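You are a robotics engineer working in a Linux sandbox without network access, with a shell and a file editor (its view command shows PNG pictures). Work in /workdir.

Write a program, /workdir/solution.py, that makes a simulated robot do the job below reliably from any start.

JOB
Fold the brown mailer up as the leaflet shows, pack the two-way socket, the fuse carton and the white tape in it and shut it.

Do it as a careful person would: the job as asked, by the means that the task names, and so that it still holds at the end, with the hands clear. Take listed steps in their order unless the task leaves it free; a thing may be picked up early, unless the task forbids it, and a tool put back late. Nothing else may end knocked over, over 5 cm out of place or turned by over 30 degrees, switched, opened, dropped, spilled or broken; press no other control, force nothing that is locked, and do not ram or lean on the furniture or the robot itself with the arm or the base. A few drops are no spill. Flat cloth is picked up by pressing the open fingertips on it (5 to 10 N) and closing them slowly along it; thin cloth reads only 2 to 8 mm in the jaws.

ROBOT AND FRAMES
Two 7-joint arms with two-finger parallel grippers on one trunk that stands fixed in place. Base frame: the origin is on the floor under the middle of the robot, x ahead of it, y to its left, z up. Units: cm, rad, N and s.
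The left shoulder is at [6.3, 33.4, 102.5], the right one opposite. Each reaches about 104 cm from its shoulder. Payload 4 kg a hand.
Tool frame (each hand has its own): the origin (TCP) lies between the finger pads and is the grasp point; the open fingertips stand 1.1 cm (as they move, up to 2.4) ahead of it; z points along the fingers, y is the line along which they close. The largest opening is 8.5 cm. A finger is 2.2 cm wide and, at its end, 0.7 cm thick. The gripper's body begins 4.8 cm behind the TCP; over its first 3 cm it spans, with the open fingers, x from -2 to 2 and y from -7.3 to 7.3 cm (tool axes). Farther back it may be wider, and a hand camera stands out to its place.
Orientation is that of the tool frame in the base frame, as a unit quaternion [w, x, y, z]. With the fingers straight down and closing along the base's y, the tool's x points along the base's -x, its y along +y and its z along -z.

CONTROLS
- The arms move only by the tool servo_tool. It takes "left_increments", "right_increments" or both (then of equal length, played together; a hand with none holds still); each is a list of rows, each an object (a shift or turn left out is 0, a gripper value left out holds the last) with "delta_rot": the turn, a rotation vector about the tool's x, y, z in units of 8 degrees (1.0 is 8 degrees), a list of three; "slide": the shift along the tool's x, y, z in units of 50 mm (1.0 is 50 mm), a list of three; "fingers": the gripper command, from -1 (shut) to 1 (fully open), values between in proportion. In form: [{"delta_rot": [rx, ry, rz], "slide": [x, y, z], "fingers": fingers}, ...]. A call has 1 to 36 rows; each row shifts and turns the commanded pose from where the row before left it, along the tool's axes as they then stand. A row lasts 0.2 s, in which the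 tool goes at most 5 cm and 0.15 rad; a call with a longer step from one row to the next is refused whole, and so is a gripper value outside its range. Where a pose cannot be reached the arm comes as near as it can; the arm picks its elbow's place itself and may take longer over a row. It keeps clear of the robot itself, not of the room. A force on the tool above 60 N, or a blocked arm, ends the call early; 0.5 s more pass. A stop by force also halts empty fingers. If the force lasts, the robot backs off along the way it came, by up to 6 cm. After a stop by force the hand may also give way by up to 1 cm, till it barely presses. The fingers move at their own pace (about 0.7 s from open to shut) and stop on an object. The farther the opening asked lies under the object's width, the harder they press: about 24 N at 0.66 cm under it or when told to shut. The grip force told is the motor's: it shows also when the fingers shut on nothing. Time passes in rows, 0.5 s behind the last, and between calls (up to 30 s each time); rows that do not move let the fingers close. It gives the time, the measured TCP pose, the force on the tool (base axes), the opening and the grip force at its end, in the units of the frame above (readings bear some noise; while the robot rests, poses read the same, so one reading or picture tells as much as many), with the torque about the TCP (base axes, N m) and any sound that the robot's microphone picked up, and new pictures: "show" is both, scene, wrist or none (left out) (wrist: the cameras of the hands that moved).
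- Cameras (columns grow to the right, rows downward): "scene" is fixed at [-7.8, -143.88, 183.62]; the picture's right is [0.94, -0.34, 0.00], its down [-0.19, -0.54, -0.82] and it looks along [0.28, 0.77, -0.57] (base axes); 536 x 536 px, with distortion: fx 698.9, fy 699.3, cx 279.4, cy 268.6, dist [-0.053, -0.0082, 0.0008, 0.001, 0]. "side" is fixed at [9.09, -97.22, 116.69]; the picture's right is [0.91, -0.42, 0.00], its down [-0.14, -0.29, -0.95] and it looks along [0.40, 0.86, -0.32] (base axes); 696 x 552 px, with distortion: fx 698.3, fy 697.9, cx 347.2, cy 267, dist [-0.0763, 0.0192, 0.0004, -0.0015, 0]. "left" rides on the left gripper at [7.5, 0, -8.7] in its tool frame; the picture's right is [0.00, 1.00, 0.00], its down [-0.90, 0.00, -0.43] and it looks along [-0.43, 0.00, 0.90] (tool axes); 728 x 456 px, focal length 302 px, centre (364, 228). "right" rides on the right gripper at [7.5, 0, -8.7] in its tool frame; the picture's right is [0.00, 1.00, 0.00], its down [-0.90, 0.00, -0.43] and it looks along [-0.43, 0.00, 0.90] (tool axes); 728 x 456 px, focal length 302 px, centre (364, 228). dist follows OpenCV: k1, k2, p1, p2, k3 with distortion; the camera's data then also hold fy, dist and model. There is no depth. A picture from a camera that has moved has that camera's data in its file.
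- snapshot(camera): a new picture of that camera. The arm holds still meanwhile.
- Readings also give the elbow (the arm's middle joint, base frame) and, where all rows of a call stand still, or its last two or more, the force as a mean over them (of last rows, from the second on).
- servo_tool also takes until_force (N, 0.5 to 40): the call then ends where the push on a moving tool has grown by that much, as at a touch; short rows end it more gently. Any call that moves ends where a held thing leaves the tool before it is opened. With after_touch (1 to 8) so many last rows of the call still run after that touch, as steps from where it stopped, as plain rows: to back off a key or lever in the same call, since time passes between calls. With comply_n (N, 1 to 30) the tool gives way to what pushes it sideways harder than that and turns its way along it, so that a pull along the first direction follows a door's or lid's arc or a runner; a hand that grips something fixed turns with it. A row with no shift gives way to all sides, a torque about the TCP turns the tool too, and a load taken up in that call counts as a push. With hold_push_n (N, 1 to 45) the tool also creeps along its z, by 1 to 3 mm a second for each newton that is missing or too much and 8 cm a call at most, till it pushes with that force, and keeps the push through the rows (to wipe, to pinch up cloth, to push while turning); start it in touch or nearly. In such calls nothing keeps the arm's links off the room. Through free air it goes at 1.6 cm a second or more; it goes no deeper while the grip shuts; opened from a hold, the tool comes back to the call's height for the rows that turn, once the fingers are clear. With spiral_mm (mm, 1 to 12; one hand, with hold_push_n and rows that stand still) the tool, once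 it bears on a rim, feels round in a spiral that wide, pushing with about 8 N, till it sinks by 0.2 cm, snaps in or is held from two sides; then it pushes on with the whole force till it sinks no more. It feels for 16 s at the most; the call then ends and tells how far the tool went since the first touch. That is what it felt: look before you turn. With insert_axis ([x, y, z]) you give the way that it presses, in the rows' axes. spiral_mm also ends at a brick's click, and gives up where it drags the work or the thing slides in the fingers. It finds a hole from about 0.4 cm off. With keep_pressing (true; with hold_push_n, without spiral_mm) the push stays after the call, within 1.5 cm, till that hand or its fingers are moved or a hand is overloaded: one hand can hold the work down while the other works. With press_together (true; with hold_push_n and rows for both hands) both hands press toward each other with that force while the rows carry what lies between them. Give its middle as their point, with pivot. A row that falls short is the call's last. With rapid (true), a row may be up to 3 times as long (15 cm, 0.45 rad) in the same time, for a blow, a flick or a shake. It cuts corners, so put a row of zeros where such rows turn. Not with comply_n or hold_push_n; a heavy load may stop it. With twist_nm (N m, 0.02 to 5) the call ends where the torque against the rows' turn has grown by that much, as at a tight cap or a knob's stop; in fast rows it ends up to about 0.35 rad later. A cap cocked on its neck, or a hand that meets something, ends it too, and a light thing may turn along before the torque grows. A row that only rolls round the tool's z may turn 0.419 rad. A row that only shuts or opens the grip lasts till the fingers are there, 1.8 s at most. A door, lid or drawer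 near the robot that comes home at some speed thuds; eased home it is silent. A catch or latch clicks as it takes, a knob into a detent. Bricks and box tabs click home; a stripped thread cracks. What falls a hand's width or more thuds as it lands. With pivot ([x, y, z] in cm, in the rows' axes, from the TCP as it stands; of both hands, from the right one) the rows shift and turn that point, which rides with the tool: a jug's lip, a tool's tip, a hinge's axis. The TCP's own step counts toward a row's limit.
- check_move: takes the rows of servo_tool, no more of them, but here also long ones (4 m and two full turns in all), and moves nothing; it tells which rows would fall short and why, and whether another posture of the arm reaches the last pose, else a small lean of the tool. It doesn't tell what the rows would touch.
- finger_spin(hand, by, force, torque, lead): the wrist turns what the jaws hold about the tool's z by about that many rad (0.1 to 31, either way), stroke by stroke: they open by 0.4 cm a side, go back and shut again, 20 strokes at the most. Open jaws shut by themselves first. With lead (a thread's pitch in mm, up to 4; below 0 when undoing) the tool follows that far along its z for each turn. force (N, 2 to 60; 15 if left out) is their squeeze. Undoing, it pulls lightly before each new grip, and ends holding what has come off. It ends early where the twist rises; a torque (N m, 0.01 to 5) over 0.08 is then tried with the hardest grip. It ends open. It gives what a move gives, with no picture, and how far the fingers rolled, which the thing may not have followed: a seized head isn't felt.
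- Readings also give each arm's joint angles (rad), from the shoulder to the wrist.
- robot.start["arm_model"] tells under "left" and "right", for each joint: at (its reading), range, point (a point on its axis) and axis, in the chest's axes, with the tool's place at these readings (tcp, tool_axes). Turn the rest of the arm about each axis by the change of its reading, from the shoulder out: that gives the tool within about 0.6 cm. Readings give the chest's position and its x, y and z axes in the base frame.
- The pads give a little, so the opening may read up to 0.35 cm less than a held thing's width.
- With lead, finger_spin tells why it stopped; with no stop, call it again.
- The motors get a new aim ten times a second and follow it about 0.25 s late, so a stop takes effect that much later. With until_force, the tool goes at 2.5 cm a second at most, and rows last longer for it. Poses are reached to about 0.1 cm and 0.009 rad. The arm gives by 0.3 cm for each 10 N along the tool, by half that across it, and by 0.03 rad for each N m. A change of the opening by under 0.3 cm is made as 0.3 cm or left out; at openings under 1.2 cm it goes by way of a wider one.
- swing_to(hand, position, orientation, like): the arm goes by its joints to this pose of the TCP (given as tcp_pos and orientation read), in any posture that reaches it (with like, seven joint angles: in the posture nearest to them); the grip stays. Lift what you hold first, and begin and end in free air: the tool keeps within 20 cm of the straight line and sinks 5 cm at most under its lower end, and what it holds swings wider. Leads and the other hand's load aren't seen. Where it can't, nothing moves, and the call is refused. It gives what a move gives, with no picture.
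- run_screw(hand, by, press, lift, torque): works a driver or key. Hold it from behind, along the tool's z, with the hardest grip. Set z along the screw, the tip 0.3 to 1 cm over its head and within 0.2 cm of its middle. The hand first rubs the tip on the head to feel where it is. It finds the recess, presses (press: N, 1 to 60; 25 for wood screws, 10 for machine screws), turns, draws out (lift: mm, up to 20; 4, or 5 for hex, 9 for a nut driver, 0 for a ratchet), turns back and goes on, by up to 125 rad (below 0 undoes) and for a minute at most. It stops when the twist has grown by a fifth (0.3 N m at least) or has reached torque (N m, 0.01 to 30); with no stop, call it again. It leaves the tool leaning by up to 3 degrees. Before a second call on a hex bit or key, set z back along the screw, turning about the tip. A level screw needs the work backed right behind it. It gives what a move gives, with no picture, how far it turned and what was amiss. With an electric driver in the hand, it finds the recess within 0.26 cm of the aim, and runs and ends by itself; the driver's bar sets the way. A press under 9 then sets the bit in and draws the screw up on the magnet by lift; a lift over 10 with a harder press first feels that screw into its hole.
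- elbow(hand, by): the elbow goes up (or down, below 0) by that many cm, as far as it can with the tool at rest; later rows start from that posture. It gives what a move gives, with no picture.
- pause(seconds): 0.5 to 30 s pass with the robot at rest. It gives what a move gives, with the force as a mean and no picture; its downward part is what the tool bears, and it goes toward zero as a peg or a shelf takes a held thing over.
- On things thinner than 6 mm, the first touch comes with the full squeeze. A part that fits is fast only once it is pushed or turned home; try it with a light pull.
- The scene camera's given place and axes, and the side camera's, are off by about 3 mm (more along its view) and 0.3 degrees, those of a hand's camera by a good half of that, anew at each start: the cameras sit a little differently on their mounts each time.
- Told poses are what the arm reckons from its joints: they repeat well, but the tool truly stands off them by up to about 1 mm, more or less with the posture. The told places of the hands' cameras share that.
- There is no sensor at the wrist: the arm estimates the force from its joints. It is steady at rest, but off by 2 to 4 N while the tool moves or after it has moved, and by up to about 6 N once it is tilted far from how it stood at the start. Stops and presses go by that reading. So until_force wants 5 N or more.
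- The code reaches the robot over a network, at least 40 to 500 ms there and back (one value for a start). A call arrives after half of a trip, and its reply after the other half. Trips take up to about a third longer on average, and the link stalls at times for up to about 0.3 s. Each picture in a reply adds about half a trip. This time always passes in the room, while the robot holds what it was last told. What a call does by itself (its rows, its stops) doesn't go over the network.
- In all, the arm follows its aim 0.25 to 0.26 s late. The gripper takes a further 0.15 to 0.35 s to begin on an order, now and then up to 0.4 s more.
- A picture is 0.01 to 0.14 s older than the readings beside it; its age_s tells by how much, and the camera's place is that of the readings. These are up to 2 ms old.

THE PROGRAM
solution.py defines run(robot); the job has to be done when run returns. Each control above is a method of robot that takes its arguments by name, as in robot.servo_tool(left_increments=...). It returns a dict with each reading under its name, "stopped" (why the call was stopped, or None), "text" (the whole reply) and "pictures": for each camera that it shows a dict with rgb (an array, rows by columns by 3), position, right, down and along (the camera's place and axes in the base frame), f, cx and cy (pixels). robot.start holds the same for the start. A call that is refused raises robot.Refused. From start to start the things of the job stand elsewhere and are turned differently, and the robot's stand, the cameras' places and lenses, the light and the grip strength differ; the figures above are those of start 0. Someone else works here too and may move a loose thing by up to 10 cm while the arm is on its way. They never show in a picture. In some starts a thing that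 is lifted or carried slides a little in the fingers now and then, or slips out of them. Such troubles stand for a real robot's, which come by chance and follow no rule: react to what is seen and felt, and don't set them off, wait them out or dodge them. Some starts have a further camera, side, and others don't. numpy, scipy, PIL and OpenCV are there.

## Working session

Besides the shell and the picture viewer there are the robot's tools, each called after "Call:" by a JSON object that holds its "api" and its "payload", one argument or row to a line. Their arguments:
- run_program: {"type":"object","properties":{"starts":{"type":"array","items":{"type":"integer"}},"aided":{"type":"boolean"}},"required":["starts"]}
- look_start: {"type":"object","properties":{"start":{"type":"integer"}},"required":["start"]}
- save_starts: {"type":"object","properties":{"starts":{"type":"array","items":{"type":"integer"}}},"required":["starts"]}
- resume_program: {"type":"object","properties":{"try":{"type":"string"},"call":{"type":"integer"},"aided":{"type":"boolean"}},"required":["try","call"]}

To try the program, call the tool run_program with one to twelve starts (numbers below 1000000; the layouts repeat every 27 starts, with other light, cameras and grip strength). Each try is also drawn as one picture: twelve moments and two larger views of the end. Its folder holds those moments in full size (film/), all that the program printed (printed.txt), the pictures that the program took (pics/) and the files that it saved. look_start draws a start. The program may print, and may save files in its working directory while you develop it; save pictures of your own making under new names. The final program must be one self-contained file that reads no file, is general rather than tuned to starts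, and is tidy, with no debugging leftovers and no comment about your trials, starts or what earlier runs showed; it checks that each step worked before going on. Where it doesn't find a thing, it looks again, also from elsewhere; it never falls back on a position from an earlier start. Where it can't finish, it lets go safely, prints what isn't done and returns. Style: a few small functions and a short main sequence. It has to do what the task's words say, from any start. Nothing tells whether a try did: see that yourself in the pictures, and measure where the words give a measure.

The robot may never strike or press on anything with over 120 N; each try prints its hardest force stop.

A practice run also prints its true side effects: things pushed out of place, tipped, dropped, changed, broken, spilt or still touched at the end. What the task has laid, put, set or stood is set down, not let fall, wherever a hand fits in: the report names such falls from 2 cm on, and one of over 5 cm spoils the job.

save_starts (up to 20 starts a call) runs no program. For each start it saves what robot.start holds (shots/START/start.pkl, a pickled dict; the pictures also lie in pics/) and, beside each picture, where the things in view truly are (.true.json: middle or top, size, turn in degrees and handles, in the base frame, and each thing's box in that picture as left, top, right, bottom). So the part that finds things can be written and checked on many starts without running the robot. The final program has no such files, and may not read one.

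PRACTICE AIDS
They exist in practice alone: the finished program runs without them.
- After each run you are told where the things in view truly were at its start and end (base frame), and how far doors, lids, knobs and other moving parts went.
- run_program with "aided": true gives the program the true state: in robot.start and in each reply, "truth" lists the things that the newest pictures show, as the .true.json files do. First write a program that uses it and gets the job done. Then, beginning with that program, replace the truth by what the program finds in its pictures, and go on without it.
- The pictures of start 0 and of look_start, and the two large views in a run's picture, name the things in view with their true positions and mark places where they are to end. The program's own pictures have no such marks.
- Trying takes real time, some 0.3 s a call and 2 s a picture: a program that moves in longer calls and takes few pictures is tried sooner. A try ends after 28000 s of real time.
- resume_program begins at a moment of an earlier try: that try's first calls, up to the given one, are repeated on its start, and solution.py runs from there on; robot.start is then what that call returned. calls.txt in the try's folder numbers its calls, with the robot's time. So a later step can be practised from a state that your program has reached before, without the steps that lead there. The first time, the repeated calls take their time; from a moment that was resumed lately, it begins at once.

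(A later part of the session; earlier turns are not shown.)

```bash
cd /workdir; cat dev/p4_fold.py dev/p7_main.py
```

```text
# ---------------------------------------------------------------- folding

SLACK = 20


def jaw(u, v, z, lean, heading, opening):
    """The pose that puts the inner tip edge of one finger (the one at heading - 90) on a point."""
    p = pose(u, v, z, lean, heading, opening)
    p[:3] -= opening / 2 * axes_of(p)[:, 1]
    return p


def aimed(back, closing, heading_near):
    """Lean and heading of a hand whose body lies toward `back` and which closes about along `closing`."""
    z = -vec(*back) / np.linalg.norm(back)
    y = vec(*closing) - z * (z @ closing)
    y /= np.linalg.norm(y)
    p = pose_of(np.zeros(3), np.c_[np.cross(y, z), y, z], heading_near, 0)
    return p[3:5], p[5]


def arc(first, last, step=8):
    return np.linspace(first, last, int(np.ceil(abs(last - first) / step)) + 1)


class Job:
    """The hands, the items, the mailer's frame and the angles at which its creases were last seen."""

    def __init__(self, robot):
        self.robot, self.arms = robot, Arms(robot)
        self.box, self.room, self.top, self.items, self.angles, self.held = None, None, None, {}, {}, {}

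    def angle(self, name):
        return self.angles.get(name, 0)

    def walled(self):
        return self.angle(("outer", -1)) > 70

    def shift_box(self, by):
        self.box = Frame(*(self.box.origin + by), self.box.yaw)

    def go(self, side, *poses, **options):
        return self.arms.go(side, *[self.box.place(side, p) for p in poses], **options)

    def both(self, ways, **options):
        return self.arms.move({side: [self.box.place(side, p) for p in way] for side, way in ways.items()}, **options)

    def view(self, side):
        picture = self.robot.snapshot(camera=HANDS[side])["pictures"][HANDS[side]]
        return View(picture, self.arms.reading(side, "width"))

    def look(self):
        """Pictures of the mailer from both sides."""
        eye = pose(17, 5, 30, (35, 0), 0) if self.walled() else pose(21, 0, 28, (18, 0), 0)
        for side in HANDS:
            self.park(side, None)
        self.both({side: [pose(27, -3, 20, heading=0), eye] for side in HANDS})
        views = [self.view(side) for side in HANDS]
        self.arms.settle()
        self.both({side: [pose(27, -3, 20, heading=0)] for side in HANDS})
        return views

    def wait(self, seconds):
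        self.arms.note(self.robot.pause(seconds=seconds))

    def hold(self, side, p, depth=1.6, via=()):
        """Presses the card onto the table, without a sideways push."""
        touch = shifted(p, dz=CARD + 1.1 * sin(np.hypot(*p[3:5])))
        self.go(side, *via, shifted(touch, dz=8), shifted(touch, dz=0.8))
        self.held[side] = touch
        self.go(side, shifted(touch, dz=-depth), step=0.6)
        push = self.arms.reading(side, "force")
        self.arms.go(side, shifted(self.arms.told[side], *0.06 * push[:2]))

    def let_go(self, side, height=8):
        touch = self.held.pop(side)
        touch[6] = min(1.2 * touch[6], 8.5)
        self.go(side, touch, shifted(touch, dz=1.5), shifted(touch, dz=height))

    def park(self, side, heading, opening=0):
        """Takes a hand out beside the box, where it has room to turn."""
        now = self.box.unplace(side, self.arms.told[side])
        self.go(side, pose(27, now[1], max(now[2], 10), now[3:5] * (0.5, 0), min(now[5], 245), now[6]),
                pose(27, -3, 12, (0, 0), np.clip(now[5], 150, 240), opening))
        self.arms.unflip(side)
        if heading is not None:
            self.go(side, pose(27, -3, 12, (0, 0), heading, opening))


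def prise_up(job, side, crease, out, width, overlap, angle):
    """Lifts a flat panel's edge by the friction of a pad pushed against it, and feels where the blank lies."""
    way = vec(cos(out), sin(out))

    def pad(reach, z):
        return jaw(*(vec(*crease) + way * reach), z - 0.05, way * (3.5 + 2 * min(z, 5.5)), out + 90, 8.5)
    outward = job.box.points((side * way[0], way[1], 0)) - job.box.origin
    job.go(side, shifted(pad(width + 1.2, 0), dz=8), shifted(pad(width + 1.2, 0), dz=0.8))
    if not job.go(side, *[shifted(pad(reach, 0), dz=-0.2) for reach in (width + 1.2, width - overlap)],
                  step=0.4, until_force=32):
        raise Failed("something is in the finger's way")
    farther, holder = job.arms.lag(side) @ outward - overlap, job.arms.measured(-side)
    job.shift_box(max(farther, 0) * outward)
    job.go(side, *[pad(width * cos(a) - overlap, width * sin(a)) for a in arc(0, angle, 5)], step=0.3)
    job.wait(3)
    job.go(side, pad(width * cos(angle) + 0.3, width * sin(angle)), pad(width + 1.2, width * sin(angle)), step=0.6)
    print('prise', f'{farther:.2f} {(job.arms.measured(-side) - holder)[:3] @ outward:.2f}')  #dev
    if Dbg.dry: return  #dev
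    if farther > 0.15 - overlap:
        job.shift_box((min(farther, 0) + (job.arms.measured(-side) - holder)[:3] @ outward) * outward)


def fold_front(job):
    """Bends the front wall far over, so that it springs back to upright."""
    def pad(a, r=5.2):
        return jaw(7.5, -WALL_V - r * cos(a) - 0.15 * sin(a), 0.15 + r * sin(a) - 0.15 * cos(a), (0, -22), 0, 3)
    job.park(-1, 90, 8.5)
    job.park(1, 0, 8.5)
    job.hold(-1, pose(1.6, 3, 0, (0, 22), 90, 8.5), depth=1.3)
    if job.angle("front") < 55:
        prise_up(job, 1, (2.6, -WALL_V), -90, 6.3, 1.15, 33)
    else:
        job.go(1, shifted(pad(12, 7.6), dz=8))
    Dbg.angles["front"] = 12  #dev
    job.go(1, pad(12, 7.6), pad(3, 7.4))
    job.go(1, pad(3, 6), pad(12, 5.6), pad(26, 5.5), pad(42, 5.3), *map(pad, arc(50, 130)), step=0.7)
    job.go(1, *map(pad, arc(130, 158)), step=0.2)
    Dbg.angles["front"] = 147  #dev
    job.wait(10)
    job.go(1, *map(pad, arc(158, 80)), step=1)
    Dbg.angles["front"] = 89  #dev
    job.go(1, shifted(pad(80), dz=4), pose(20, -2, 12, heading=45, opening=8.5))
    job.let_go(-1)


def raise_back(job):
    """Gets a finger under the lid, by way of its wing, and swings lid and back wall up."""
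    def under(u, z, lean=58):
        return jaw(u, 18.6, z, (lean, 0), 90, 8.5)

    def carrying(a, u=8.6):
        rise, way = (np.interp(a, (12, 50, 90, 130), y) for y in ((14, 20, 30, 32), (90, 65, 85, 105)))
        lean, heading = aimed((cos(rise), sin(rise) * cos(way), sin(rise) * sin(way)), (0, sin(a), -cos(a)), 90 + a)
        return jaw(u, WALL_V + 12.6 * cos(a), 12.6 * sin(a), lean, heading, 8.5)
    job.hold(1, pose(6, 18.7, 0, (4, 0), 270), depth=1.4)
    prise_up(job, -1, (WING_U, 18.7), 0, 5.5, 0.65, 34)
    Dbg.angles["wing", -1] = 13  #dev
    job.let_go(1, 10)
    job.hold(1, pose(2, 0.5, 0, (0, -16), 270, 8.5), depth=1.1)
    job.go(-1, under(16, 4), under(15.2, 1))
    job.go(-1, under(15.2, 0.65), under(13.2, 0.65), under(12, 1.5, 63), carrying(11.5, 10.5), carrying(12), step=0.5)
    job.go(-1, *map(carrying, arc(12, 99)), step=1.2)
    Dbg.angles.update(back=97, lid=6)  #dev
    job.wait(8)
    job.go(-1, *map(carrying, arc(99, 46)), step=1.5)
    Dbg.angles.update(back=55, lid=0)  #dev
    job.go(-1, carrying(46, 18))
    job.let_go(1, 10)


def fold_back(job):
    """Bends the back wall far over, so that it springs back to upright."""
    def behind(a, u=7):
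        r = np.interp(a, (60, 100), (9.5, 5.7))
        back = [np.interp(a, (50, 90, 140), y) for y in ((0.84, 0.8, 0.45), (0.44, 0.2, 0), (0.32, 0.56, 0.9))]
        normal = vec(0, sin(a), -cos(a))
        lean, heading = aimed(back, np.cross(vec(0, sin(min(a, 100)), -cos(min(a, 100))), back), 90)
        axes = axes_of(pose(0, 0, 0, lean, heading))
        gap = 0.15 + 1.1 * abs(axes[:, 0] @ normal) + 0.62 * abs(axes[:, 1] @ normal)
        return pose(*(vec(u, WALL_V + r * cos(a), 0.15 + r * sin(a)) + gap * normal), lean, heading)
    job.park(-1, 90, 8.5)
    job.park(1, 240)
    if job.angle("back") < 48:
        raise_back(job)
    job.hold(1, pose(18.5, 0, 0, (12, 0), 0, 8.5), depth=1.3, via=[pose(18, -4, 12, (12, 0), 180, 8.5)])
    job.go(-1, behind(45, 20), behind(45, 16))
    job.go(-1, behind(45), *map(behind, arc(52, 130)), step=0.8)
    job.go(-1, *map(behind, arc(130, 160)), step=0.2)
    Dbg.angles.update(back=149, lid=0)  #dev
    job.wait(10)
    job.go(-1, *map(behind, arc(160, 78)), step=1)
    Dbg.angles.update(back=88, lid=0)  #dev
    job.go(-1, behind(78, 22))
    job.let_go(1, 10)


def on_lid(lid, u, along, inward):
    """A point given along the lid and inward from it."""
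    return vec(u, WALL_V - along * sin(lid) - inward * cos(lid), HINGE_Z + along * cos(lid) - inward * sin(lid))


def lid_pose(lid, tip, back, closing, heading_near, opening):
    hinge = on_lid(lid, 0, 0, 0)
    lean, heading = aimed(on_lid(lid, *back) - hinge, on_lid(lid, *closing) - hinge, heading_near)
    return pose(*on_lid(lid, *tip), lean, heading, opening)


def nudge_front(job):
    """Pushes the front wall back in, which folding its ears has spread."""
    def against(gap):
        return pose(7.8, -WALL_V - 1.2 - gap, 4.6, (63, 0), 90)
    job.go(-1, shifted(against(2), dx=10), against(2))
    job.go(-1, against(-0.3), against(2), step=0.4)
    job.go(-1, shifted(against(2), dx=14))


def lean_lid(job):
    """Straightens the wing that was lifted and leans the lid back, out of the way of the side walls."""
    def wing(k, opening=0, out=0):
        a = -22 * k
        way = vec(cos(a), 0, sin(a))
        back = way * sin(50) + vec(0, cos(50), 0)
        return lid_pose(-36 * k, vec(WING_U, 7, 0) + 3 * way + out * back, back, (sin(a), 0, -cos(a)), 180 - a, opening)
    job.go(-1, shifted(wing(0, 5, 7), dx=6), wing(0, 5, 7))
    job.go(-1, wing(0, 5), wing(0), wing(0), step=2)
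    job.go(-1, *map(wing, np.linspace(0, 1, 6)), step=0.4)
    job.wait(6)
    job.go(-1, *map(wing, np.linspace(1, 0.5, 4)), shifted(wing(0.5), dy=-0.6), step=0.5)
    Dbg.angles.update({("wing", -1): -6, "lid": -15})  #dev
    job.go(-1, wing(0.4, 3), wing(0.4, 3, 7), shifted(wing(0.4, 3, 7), dx=6), step=2)


def fold_ears(job, side):
    """Sweeps both ears of one side round with the side of the shut fingers."""
    def beside(end, a):
        gap = 0.15 + 1.1 * abs(cos(a)) + 0.31 * abs(sin(a))
        way = np.interp(a, (40, 110), (0, -18)) if end > 0 else 0
        return pose(EAR_U + 3.8 * cos(a) + gap * sin(a), end * (WALL_V - 3.8 * sin(a) + gap * cos(a)), 2.8,
                    (63 * cos(way), 63 * sin(way)), 90 + way)
    job.park(-side, 240, 4)
    job.park(side, 90)
    job.hold(-side, pose(2, -0.7, 0, (0, 0), 270, 4), depth=1.0, via=[pose(2, -2, 12, (0, 0), 270, 4)])
    for end, name in ((1, "back ear"), (-1, "front ear")):
        if job.angle((name, side)) > 90 - SLACK:
            continue
        start = shifted(beside(end, 0), dy=4.2 * end, dz=0.8)
        job.go(side, shifted(start, dx=9, dz=5), shifted(start, dx=2, dz=2))
        job.go(side, start, *[beside(end, a) for a in arc(0, 155)], step=0.8)
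        Dbg.angles[name, side] = 150  #dev
        job.wait(10)
        job.go(side, *[beside(end, a) for a in arc(155, 75)], step=1)
        Dbg.angles[name, side] = 89  #dev
        job.go(side, shifted(beside(end, 75), dx=8, dz=3))
    if side < 0:
        nudge_front(job)
        lean_lid(job)
    job.let_go(-side, 12)


def on_side(opening, z=3.1):
    """The pose that pinches a side wall from above."""
    return pose(9.5 - max(opening - 1, 0) / 2, -0.2, z, (0, -28), 270, opening)


ABOVE_SIDE = pose(9.5, -2, 10, (0, -10), 270, 3)


def roll_side(job, side):
    """Raises the outer wall, rolls the inner wall over it and pinches the two."""
    def finger(u, z, lean, heading=180, opening=0):
        return jaw(u, -0.8, z, (lean, 0), min(heading, 270 - 0.4 * lean), opening)

    def raising(a):
        return finger(SIDE_U + 10.9 * cos(a), 10.9 * sin(a), np.interp(a, (8, 80), (50, 30)),
                      np.interp(a, (20, 75), (180, 270)), np.interp(a, (70, 100), (0, 5.4)))

    def rolling(a):
        lean = np.interp(a, (65, 110, 150), (26, 16, 0))
        gap = 0.15 + 0.65 * max(cos(a + lean), 0)
        u, z = 9.7 - 4.5 * sin(a) + gap * cos(a), 7.1 + 4.5 * cos(a) + gap * sin(a)
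        return finger(u, z, lean, 270, (np.interp(a, (65, 90), (11.2, 10.0)) - u) / cos(lean))
    job.park(side, 180)
    job.go(side, finger(25.5, 4, 25), finger(24.6, 0.55, 25))
    job.go(side, finger(23.3, 0.55, 25), finger(22.4, 1.2, 40), *map(raising, arc(8, 100)), step=1)
    Dbg.angles.update({("outer", side): 80, ("top", side): 10, ("inner", side): 48})  #dev
    job.go(side, *map(rolling, arc(65, 150)), step=0.5)
    Dbg.angles.update({("outer", side): 90, ("top", side): 55, ("inner", side): 125})  #dev
    job.go(side, on_side(2.4), on_side(0.7), on_side(0.7), step=0.5)
    print('pinch', job.arms.reading(side, "width"), state())  #dev
    if job.arms.reading(side, "width") < 0.88 and not Dbg.dry:
        raise Failed("the fingers missed the side wall")


def fold_side(job, side):
    """One hand rolls a side wall up, the other presses its tabs home."""
    def pressing(u, z):
        return pose(-u, 2.8, z, (57, -13), 257)
    job.park(side, 90, 8.5)
    job.park(-side, 240)
    job.hold(-side, pose(3.1, -0.8, 0, (0, 0), 270), depth=1.2, via=[pose(3.1, -2, 12, (0, 0), 270)])
    if job.angle(("outer", side)) < 35:
        prise_up(job, side, (16.5, -0.3), 0, 6.45, 1.15, 56)
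    Dbg.angles.update({("top", side): 2, ("inner", side): 26})  #dev
    roll_side(job, side)
    job.let_go(-side, 10)
    job.go(-side, pressing(2, 11))
    job.arms.clicks = 0
    for u in (9.7, 9.3, 10.0):
        job.go(-side, pressing(u, 8.2))
        job.both({side: [on_side(0.7, 2.5)], -side: [pressing(u, 5.7)]}, step=0.12)
        job.wait(2)
        Dbg.angles.update({("top", side): 90, ("inner", side): 90})  #dev
        job.go(-side, pressing(u, 8.2))
        if job.arms.clicks:
            break
    job.go(-side, pressing(2, 11), pose(3, -2, 12, (20, 0), 255))
    job.park(-side, None)
    job.go(side, on_side(0.7), shifted(on_side(1), opening=3), shifted(on_side(1), opening=3), ABOVE_SIDE)
    if not job.arms.clicks and not Dbg.dry:
        raise Failed("the tabs did not click")
    job.hold(side, pose(9.45, -0.5, HEIGHT, (0, 0), 270), depth=1.3)
    job.wait(3)
    print('pressed', state())  #dev
    job.let_go(side, 5)


BOX_X = 53


def place_box(job):
    """Slides the box, by its left wall, to where both hands get round it."""
    job.park(-1, 240, 3)
    job.go(-1, shifted(ABOVE_SIDE, dz=2), ABOVE_SIDE, shifted(on_side(1), opening=3))
    job.go(-1, on_side(0.7), on_side(0.7), step=0.2)
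    job.box = Frame(BOX_X, np.clip(job.box.origin[1], -1, 1), TABLE, -90)
    job.go(-1, on_side(0.7), step=0.6)
    job.go(-1, shifted(on_side(1), opening=3), shifted(on_side(1), opening=3), ABOVE_SIDE)


# ---------------------------------------------------------------- the lid

def on_front(opening, out=0):
    return pose(-4 + out * sin(45), -WALL_V, 4.3 + out * cos(45), (45, 0), 180, opening)


def way_to_front(opening):
    return [pose(22, -9, 13, (20, 0), 180, opening), shifted(on_front(opening, 6), 4, -4, 2),
            on_front(opening, 6), on_front(opening)]


def pinch_front(job, side):
    """Holds the box by the far half of its front wall, which also squares it up."""
    job.park(side, 180, 3.5)
    job.go(side, *way_to_front(3.5))
    job.go(side, on_front(0), on_front(0), step=0.3)


def leave_front(job, side):
    job.go(side, on_front(2.5), *way_to_front(2.5)[::-1], step=2)


def fold_tuck(job):
    """Pinches the tuck flap from the side and turns it."""
    def grip(a, lid, opening=0, out=0):
        tip = (6.0 + out, LID + 3.5 * cos(a), 3.5 * sin(a))
        return lid_pose(lid, tip, (1, 0.15 * cos(a), 0.15 * sin(a)), (0, -sin(a), cos(a)), a + lid, opening)
    start = job.angle("tuck"), job.angle("lid")
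    job.park(1, 0, 5.5)
    pinch_front(job, -1)
    job.go(1, shifted(grip(*start, 5.5, 12), dy=-8), grip(*start, 5.5, 9))
    job.go(1, grip(*start, 5.5), grip(*start), grip(*start), step=2)
    Dbg.angles.update(lid=2, tuck=60)  #dev
    job.go(1, *[grip(a, a / 5 - 12) for a in arc(start[0], 108)], step=0.5)
    job.wait(4)
    job.go(1, *[grip(a, a / 5 - 12) for a in arc(108, 63)], step=0.6)
    Dbg.angles.update(lid=0, tuck=63)  #dev
    job.go(1, grip(63, 0, 2.5), grip(63, 0, 2.5), grip(63, 0, 2.5, 10), step=2)
    leave_front(job, -1)


def fold_wing(job, side):
    """One finger sweeps the wing round, the other backs the lid."""
    def sweep(a, r=4.2):
        gap = 0.15 + max(0.65 * cos(a), 1.3 * cos(a) - 0.65 * sin(a), 0)
        front = WALL_V - r * sin(a) + gap * cos(a)
        rear = max(front, WALL_V + np.interp(a, (85, 115), (1.3, 0.15)))
        return pose(WING_U + r * cos(a) + gap * sin(a), (front + rear) / 2, HINGE_Z + 4.6, (78, 0), 180, rear - front)
    start = shifted(sweep(0), dy=1.8)
    job.park(side, 180)
    pinch_front(job, -side)
    job.go(side, shifted(start, dx=10, dy=-4), shifted(start, dx=5))
    job.go(side, start, *map(sweep, arc(0, 157)), step=0.5)
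    Dbg.angles["wing", side] = 155  #dev
    job.wait(10)
    job.go(side, *map(sweep, arc(157, 75)), step=0.6)
    Dbg.angles["wing", side] = 93  #dev
    job.go(side, shifted(sweep(75), dx=10))
    leave_front(job, -side)


def shut_lid(job):
    """One finger swings the lid down, the other steers the tuck in behind the front wall."""
    def swinging(lid, gap=0):
        lean = max(1.1 * (lid - 30), 0)
        return pose(*on_lid(lid, 1, LID - 3, -0.15 - gap) - 4.25 * vec(0, cos(lean), -sin(lean)), (0, lean), 0, 8.5)

    def pressing(lid):
        return shifted(pose(*on_lid(lid, 1, LID - 3.6, -0.15), heading=0, opening=7.5), dy=-3.75)

    def astride(lid, tuck, r=3.9):
        rear = on_lid(lid, 1, LID - r, -0.15)
        front = on_lid(lid, 1, LID + r * cos(tuck) + 0.15 * sin(tuck), r * sin(tuck) - 0.15 * cos(tuck))
        return pose(*(rear + front) / 2, (0, 90 - lid - tuck / 2), 0, np.linalg.norm(rear - front))
    job.park(1, 15)
    job.hold(1, pose(10.4, -0.5, 5.9, (22, 0), 15), depth=1.3)
    job.park(-1, 0, 8.5)
    job.go(-1, shifted(swinging(0, 1.5), dx=18, dz=8), shifted(swinging(0, 1.5), dz=8))
    job.go(-1, swinging(0, 1.5), swinging(0, 0.5), step=2)
    job.go(-1, *map(swinging, arc(8, 50)), step=0.5)
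    Dbg.angles.update(lid=50)  #dev
    job.go(-1, astride(50, 63), step=0.6)
    job.go(-1, *[astride(50, t) for t in arc(63, 121)], step=0.3)
    Dbg.angles.update(lid=67, tuck=113)  #dev
    job.go(-1, *[astride(a, 121) for a in arc(50, 66)], step=0.3)
    job.go(-1, pressing(66), step=0.4)
    Dbg.angles.update(lid=90, tuck=90)  #dev
    job.go(-1, *map(pressing, arc(66, 91)), step=0.3, until_force=20)
    job.wait(10)
    job.arms.go(-1, shifted(job.arms.told[-1], dz=6), step=0.3)
    job.park(-1, 60)
    job.let_go(1)
    job.park(1, 60)


# ---------------------------------------------------------------- the job

def stands_as(job, wanted):
    """Looks at the mailer and notes where it is. True if its folds stand at the wanted angles."""
    def judged(guess):
        frame, seen = fit_mailer(views, job.box, guess, [*{"lid": 0, **wanted}])
        score, area = cover(views, frame, seen)
        Dbg.cover = score / area  #dev
        bent = all(seen[name] > angle - SLACK for name, angle in wanted.items() if angle > 45)
        return score, bent and score > 0.6 * area, frame, seen
    views = job.look()
    fit = judged({**job.angles, **wanted})
    _, good, frame, seen = fit if fit[1] else max(fit, judged(job.angles), key=lambda fit: fit[0])
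    if not job.walled() or np.linalg.norm(frame.origin - job.box.origin) > 0.7 or abs(frame.yaw - job.box.yaw) > 2.5:
        job.box = frame
    report(job, frame, seen, wanted, Dbg.cover, good)  #dev
    job.angles = {**job.angles, **wanted} if good else seen
    return good


def fold(job, action, wanted, *side):
    for _ in range(3):
        with trying(job):
            action(job, *side)
        if stands_as(job, wanted):
            return
    raise Failed("the card does not stay as it should")


def ears(name, angle):
    return {(name, side): angle for side in HANDS}


def side_wall(side):
    return {(name, side): 90 for name in ("outer", "top", "inner")}


STEPS = [
    ("lay the blank out", lay_out),
    ("fold the front wall", fold, fold_front, {"front": 89, **ears("front ear", -20)}),
    ("fold the back wall", fold, fold_back, {"back": 89, ("wing", -1): 14, **ears("back ear", -22)}),
    ("fold the right ears", fold, fold_ears, {"front": 82, ("front ear", 1): 88, ("back ear", 1): 88}, 1),
    ("fold the left ears", fold, fold_ears,
     {"front": 89, ("front ear", -1): 88, ("back ear", -1): 88, ("wing", -1): -4, "lid": -12}, -1),
    ("fold the right wall", fold, fold_side, side_wall(1), 1),
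    ("fold the left wall", fold, fold_side, side_wall(-1), -1),
    ("place the box", fold, place_box, {}),
    *[(f"pack the {name}", pack, name) for name in SIZES],
    ("look the box over", stands_as, {}),
    ("fold the tuck flap", fold, fold_tuck, {"tuck": 63, "lid": 0}),
    ("fold the right wing", fold, fold_wing, {("wing", 1): 92}, 1),
    ("fold the left wing", fold, fold_wing, {("wing", -1): 92}, -1),
    ("shut the lid", fold, shut_lid, {"lid": 90, "tuck": 90})]


def run(robot):
    job = Job(robot)
    begin(job)  #dev
    for done, (_, step, *arguments) in enumerate(STEPS):
        try:
            step(job, *arguments)
        except (Failed, robot.Refused) as trouble:
            clear_hands(job)
            print(f"Stopped: {trouble}. Not done: {', '.join(name for name, *_ in STEPS[done:])}.")
            return
    print("The mailer is folded, packed and shut.")
```

```bash
cd /workdir; cat dev/p3_see.py dev/p6_pack.py
```

```text
# ---------------------------------------------------------------- seeing

SOCKET, CARTON, TAPE = "two-way socket", "fuse carton", "white tape"
SIZES = {SOCKET: (6.2, 3.7, 2.1), CARTON: (6.6, 4.0, 1.8), TAPE: (4.6, 4.6, 1.8)}


class Grid:
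    """Square cells over a part of the table: x along the rows, y along the columns."""

    def __init__(self, low, high, cell):
        self.low, self.cell = vec(*low), cell
        self.x, self.y = np.mgrid[low[0]:high[0]:cell, low[1]:high[1]:cell]

    def points(self, height):
        return np.dstack([self.x, self.y, np.full(self.x.shape, TABLE + height)])

    def at(self, values, point):
        cell = np.clip(np.round((vec(*point[:2]) - self.low) / self.cell), 0, vec(*values.shape) - 1)
        return values[tuple(cell.astype(int))]

    def cover(self, outlines):
        return filled(self.x.shape, [((o[:, :2] - self.low) / self.cell)[:, ::-1] for o in outlines])

    def distance(self, mask):
        return cv2.distanceTransform((~mask).astype(np.uint8), cv2.DIST_L2, 5) * self.cell

    def away(self, point):
        return np.hypot(self.x - point[0], self.y - point[1])


WORKPLACE = Grid((12, -60), (98, 64), 0.4)


def filled(shape, outlines):
    mask = np.zeros(shape, np.uint8)
    for outline in outlines:
        cv2.fillPoly(mask, [np.round(np.clip(outline, -5e3, 5e3) * 16).astype(np.int32)], 1, shift=4)
    return mask > 0


class View:
    """A hand camera's picture, as colour features that are zero on the bare table."""

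    def __init__(self, picture, opening):
        self.camera = picture
        r, g, b = np.log(picture["rgb"].astype(np.float32) + 8).transpose(2, 0, 1)
        down, across = np.indices(r.shape) - vec(picture["cy"], picture["cx"])[:, None, None]
        above_fingers = down < 17 + np.maximum(np.abs(across) - 20 - 14 * opening, 0) / 2
        self.clear = np.float32(above_fingers | (np.abs(across) < 10.5 * opening - 2) & (down < 150))
        green = cv2.GaussianBlur(g - (r + b) / 2, (0, 0), 2)
        lit = (self.clear > 0) & (g > np.log(35))
        table = lit & (green > np.percentile(green[lit], 88) - 0.025)
        green, red, pale, blue = (f - np.median(f[table]) for f in (green, r - g, b + r - g, b - r))
        self.table = np.float32(lit & (green > -0.04) & (np.abs(red) < 0.09))
        self.card = np.clip(np.minimum((red - 0.12) / 0.07, (0.38 - red) / 0.03), -1, 1) * self.clear
        self.look = np.dstack([np.clip(pale, -1.2, 1.2), np.clip(2 * blue - 0.5, 0, 1)]) * self.clear[..., None]

    def pixels(self, points):
        offset = points - self.camera["position"]
        depth = np.maximum(offset @ self.camera["along"], 0.5)
        return np.stack([self.camera[centre] + self.camera["f"] * (offset @ self.camera[axis]) / depth
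                         for centre, axis in (("cx", "right"), ("cy", "down"))], -1)

    def on(self, feature, grid, height, outside=0):
        return cv2.remap(feature, self.pixels(grid.points(height)).astype(np.float32), None, cv2.INTER_LINEAR,
                         borderValue=outside)


def item_template(name, yaw, cell):
    """How an item's top looks in View.look."""
    length, width, _ = SIZES[name]
    count = int((length / 2 + 1.3) / cell)
    x, y = np.mgrid[-count:count + 1, -count:count + 1] * cell
    u, v = x * cos(yaw) + y * sin(yaw), y * cos(yaw) - x * sin(yaw)
    radius, blue = np.hypot(u, v), 0 * u
    outside = radius - width / 2 if name == TAPE else np.maximum(np.abs(u) - length / 2, np.abs(v) - width / 2)
    if name == SOCKET:
        pale = np.where(np.hypot(np.abs(u) - 1.38, np.abs(v) - 0.9) < 0.3, -0.8, 0.45)
    elif name == CARTON:
        letters = (np.abs(u) < 2.6) & (np.abs(v - 0.75) < 0.6)
        pale, blue = np.where(v < -0.5, 0.65, 0.2 + 0.25 * letters), (v > -0.5) * (0.9 - 0.55 * letters)
    else:
        pale = np.where(radius < 1.35, -0.8, 0.55)
    pale, blue = np.where(outside < 0, pale, -0.25 * np.exp(-2 * np.abs(outside))), blue * (outside < 0)
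    return cv2.GaussianBlur(np.dstack([pale, blue]).astype(np.float32), (0, 0), 0.13 / cell)


def match_item(view, name, grid, yaws, floor=0.0, allowed=None):
    """The best (score, x, y, yaw) of an item in a part of a picture."""
    seen = cv2.GaussianBlur(view.on(view.look, grid, floor + SIZES[name][2]), (0, 0), 0.13 / grid.cell)
    seen += np.random.default_rng(0).normal(0, 0.03, seen.shape).astype(np.float32)
    best = (0, 0, 0, 0)
    for yaw in yaws[:1] if name == TAPE else yaws:
        template = item_template(name, yaw, grid.cell)
        score = np.pad(cv2.matchTemplate(seen, template, cv2.TM_CCOEFF_NORMED), len(template) // 2)
        if allowed is not None:
            score *= allowed
        cell = np.unravel_index(score.argmax(), score.shape)
        best = max(best, (score[cell], grid.x[cell], grid.y[cell], yaw))
    return best


def find_item(views, name, grid=WORKPLACE, floor=0.0, allowed=None):
    """The item's frame in the picture that shows it best, or None."""
    found = [(0.6, None, None, None)]
    for view in views:
        _, x, y, yaw = match_item(view, name, grid, np.arange(0, 360, 12), floor, allowed)
        close = Grid((x - 6, y - 6), (x + 6, y + 6), 0.1)
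        best = match_item(view, name, close, yaw + np.arange(-10, 11, 2), floor)
        rivals = [match_item(view, other, close, best[3] + vec(0, 180), floor, close.away(best[1:3]) < 1.5)
                  for other in SIZES if other != name]
        if best > max(rivals):
            found.append(best)
    _, x, y, yaw = max(found, key=lambda match: match[0])
    return None if x is None else Frame(x, y, TABLE + floor, yaw)


def outlines(frame, angles):
    """The faces of all panels, in the base frame."""
    return [frame.points(folded(name, angles, z=z)) for name in PANELS for z in (0, CARD)]


def cover(views, frame, angles):
    """How well the mailer's shape covers the brown in the pictures: (brown less other pixels, all pixels)."""
    shape = outlines(frame, angles)
    masks = [filled(view.card.shape, [view.pixels(o) for o in shape]) for view in views]
    return (sum(view.card[mask].sum() for view, mask in zip(views, masks)),
            sum(view.clear[mask].sum() for view, mask in zip(views, masks)))


def fit_mailer(views, frame, angles, free=()):
    """The frame and the angles of the free creases at which the mailer's shape fits the pictures best."""
    def changed(by):
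        return (Frame(*(frame.origin + (*by[:2], 0)), frame.yaw + 4 * by[2]),
                {**angles, **{name: angles.get(name, 0) + 12 * turn for name, turn in zip(free, by[3:])}})

    def score(by):
        return cover(views, *changed(by))[0] - 15 * np.abs(by[3:]).sum()
    units = np.eye(3 + len(free))
    by, best = 0 * units[0], -np.inf
    for step, ways in [(0.8, units), (0.4, units), (6.4, units[3:]), (3.2, units[3:]), (1.6, units[3:]),
                       *[(0.8 / 2 ** i, units) for i in range(5)]]:
        while True:
            top, trial = max(((score(b), b) for b in [by, *(by + step * ways), *(by - step * ways)]), key=lambda t: t[0])
            if top <= best:
                break
            by, best = trial, top
    return changed(by)


def find_blank(views):
    """The frame of the flat blank, or None."""
    grid, best = WORKPLACE, (-np.inf,)
    brown = sum(view.on(view.card, grid, CARD) for view in views)
    brown /= np.maximum(sum(view.on(view.clear, grid, CARD) for view in views), 1)
    patch = Grid((-32, -32), (32.1, 32.1), grid.cell)
    for yaw in range(-180, 180, 4):
        inside = patch.cover(outlines(Frame(0, 0, 0, yaw), {}))
        score = cv2.filter2D(brown, -1, 2 * np.float32(inside) - (patch.distance(inside) < 2), borderType=cv2.BORDER_CONSTANT)
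        cell = np.unravel_index(score.argmax(), score.shape)
        best = max(best, (score[cell], grid.x[cell], grid.y[cell], yaw))
    frame, _ = fit_mailer(views, Frame(*best[1:3], TABLE, best[3]), {})
    score, area = cover(views, frame, {})
    return frame if score > 0.7 * area else None


# ---------------------------------------------------------------- packing

SLOTS = {SOCKET: 1, CARTON: -1, TAPE: 0}
STAGE, FRONT_V, OVER_WALL = (22, -6), -11.5, 8.3


def around(point, half):
    return Grid(vec(*point[:2]) - half, vec(*point[:2]) + half, 0.25)


def held_squarely(job, side, name):
    return abs(job.arms.reading(side, "width") - SIZES[name][1]) < 0.6 and np.hypot(*job.arms.told[side][3:5]) < 3


def offset_in_hand(job, side, name):
    """How far the held item stands off the fingers' middle toward the camera, from how much table it hides."""
    hand, view, along = job.arms.told[side], job.view(side), np.arange(0.5, 7, 0.1)
    columns, rows = np.int32(view.pixels(hand[:3] + (0, 0, 0.35) + np.outer(along, axes_of(hand)[:, 0]))).T
    offset = along[0] + 0.1 * np.sum(view.table[rows, columns] < 0.5) - SIZES[name][0] / 2
    print('in hand', name, f'{offset:.2f}', Dbg.T and (vec(*Dbg.T[name]['centre']) - job.arms.measured(side)[:3]) @ axes_of(hand))  #dev
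    return np.clip(offset, -1.5, 1.5) if abs(offset) > 0.7 else 0


def carry_to_stage(job, side, inside):
    """Takes the held item to a free place beside the box, low over the table."""
    now = job.box.unplace(side, job.arms.told[side])
    u, v, low = now[:3]
    if inside:
        way = [(u, v, OVER_WALL + 1), (u, FRONT_V, OVER_WALL + 1), (u, FRONT_V, low), (STAGE[0], FRONT_V, low)]
    else:
        way = [(u, STAGE[1], low) if u > STAGE[0] else (STAGE[0] + 3, v, low)]
    return job.go(side, *[vec(*point, *now[3:]) for point in [*way, (*STAGE, low)]], step=2, carrying=True)


def put_in(job, side, name):
    """Sets the held item down in the box. If it is not held squarely, it is set down beside the box instead."""
    inside, square = in_box(job, job.items[name]), held_squarely(job, side, name)
    u, offset, way = 2.8 * side * SLOTS[name], 0, []
    if not (inside and square):
        if not carry_to_stage(job, side, inside):
            return False
        if not square:
            set_down(job, side, shifted(job.arms.told[side], dz=-CARRY), 1.6)
            return False
        offset, low, high = offset_in_hand(job, side, name), CARRY + GRIP_Z[name], OVER_WALL + GRIP_Z[name]
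        way = [pose(*STAGE, low, heading=240), pose(15, FRONT_V + offset, low, heading=255),
               *[pose(u, v + offset, z, heading=270) for v, z in ((FRONT_V, low), (FRONT_V, high), (0.3, high))]]
    goal = pose(u, 0.3 + offset, CARD + GRIP_Z[name], heading=270)
    if not job.go(side, *way, shifted(goal, dz=2.3), step=2, carrying=True):
        return False
    return set_down(job, side, job.box.place(side, goal), 0.8 if SLOTS[name] else 0.6)


def push_aside(job, side, name):
    """Makes room for the next item, stopping short of where the lid's wing comes."""
    def fingers(u, z):
        return pose(side * SLOTS[name] * u, 0.3, z, heading=270)
    job.go(side, fingers(0, 5), fingers(-1, 5), fingers(-1, 1))
    job.go(side, fingers(6.2 - SIZES[name][1], 1), fingers(1.5, 1), step=0.6)


def look_for(job, side, name):
    """The item's frame, seen from over the box or else from high over the table."""
    now = job.box.unplace(side, job.arms.told[side])
    job.go(side, vec(*now[:2], 14, *now[3:]))
    if np.hypot(*now[:2]) > 14 or now[5] < 200:
        job.park(side, None)
    job.go(side, pose(0, 1.5, 14, heading=270, opening=6))
    view = job.view(side)
    job.park(side, None)
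    item = find_item([view], name, around(job.box.origin, 22), CARD)
    for spread in SPREADS:
        item = item or find_item(survey(job, spread), name, allowed=job.top)
    if not item:
        raise Failed(f"the {name} is not in sight")
    return item


def lies_well(job, name, item):
    """Whether an item lies in the box, clear of where the lid's flaps come."""
    length, width = vec(*SIZES[name][:2]) / 2
    corners = rectangle(-length, length, -width, width)
    u, v, _ = job.box.local(Frame(*item.origin, job.box.yaw if name == TAPE else item.yaw).points(corners)).T
    return np.abs(u).max() < 8.3 and -5 < v.min() and v.max() < 6.5


def pack(job, name):
    job.room = np.minimum(job.room, WORKPLACE.distance(WORKPLACE.cover(outlines(job.box, job.angles))))
    for _ in range(7):
        item, laid = job.items[name], False
        side = min(HANDS, key=lambda side: job.arms.from_shoulder(side, item.origin)[0])
        if in_box(job, item):
            side = min(HANDS, key=lambda side: abs(hover_in_box(job, side, name, item)[5]))
        with trying(job):
            job.park(side, None, 6)
            laid = pick(job, side, name, [job.box.points((side * STAGE[0], STAGE[1], 0))]) and put_in(job, side, name)
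            if laid and SLOTS[name]:
                push_aside(job, side, name)
        job.items[name] = look_for(job, side, name)
        if laid and lies_well(job, name, job.items[name]):
            return
    raise Failed(f"the {name} could not be packed")
```

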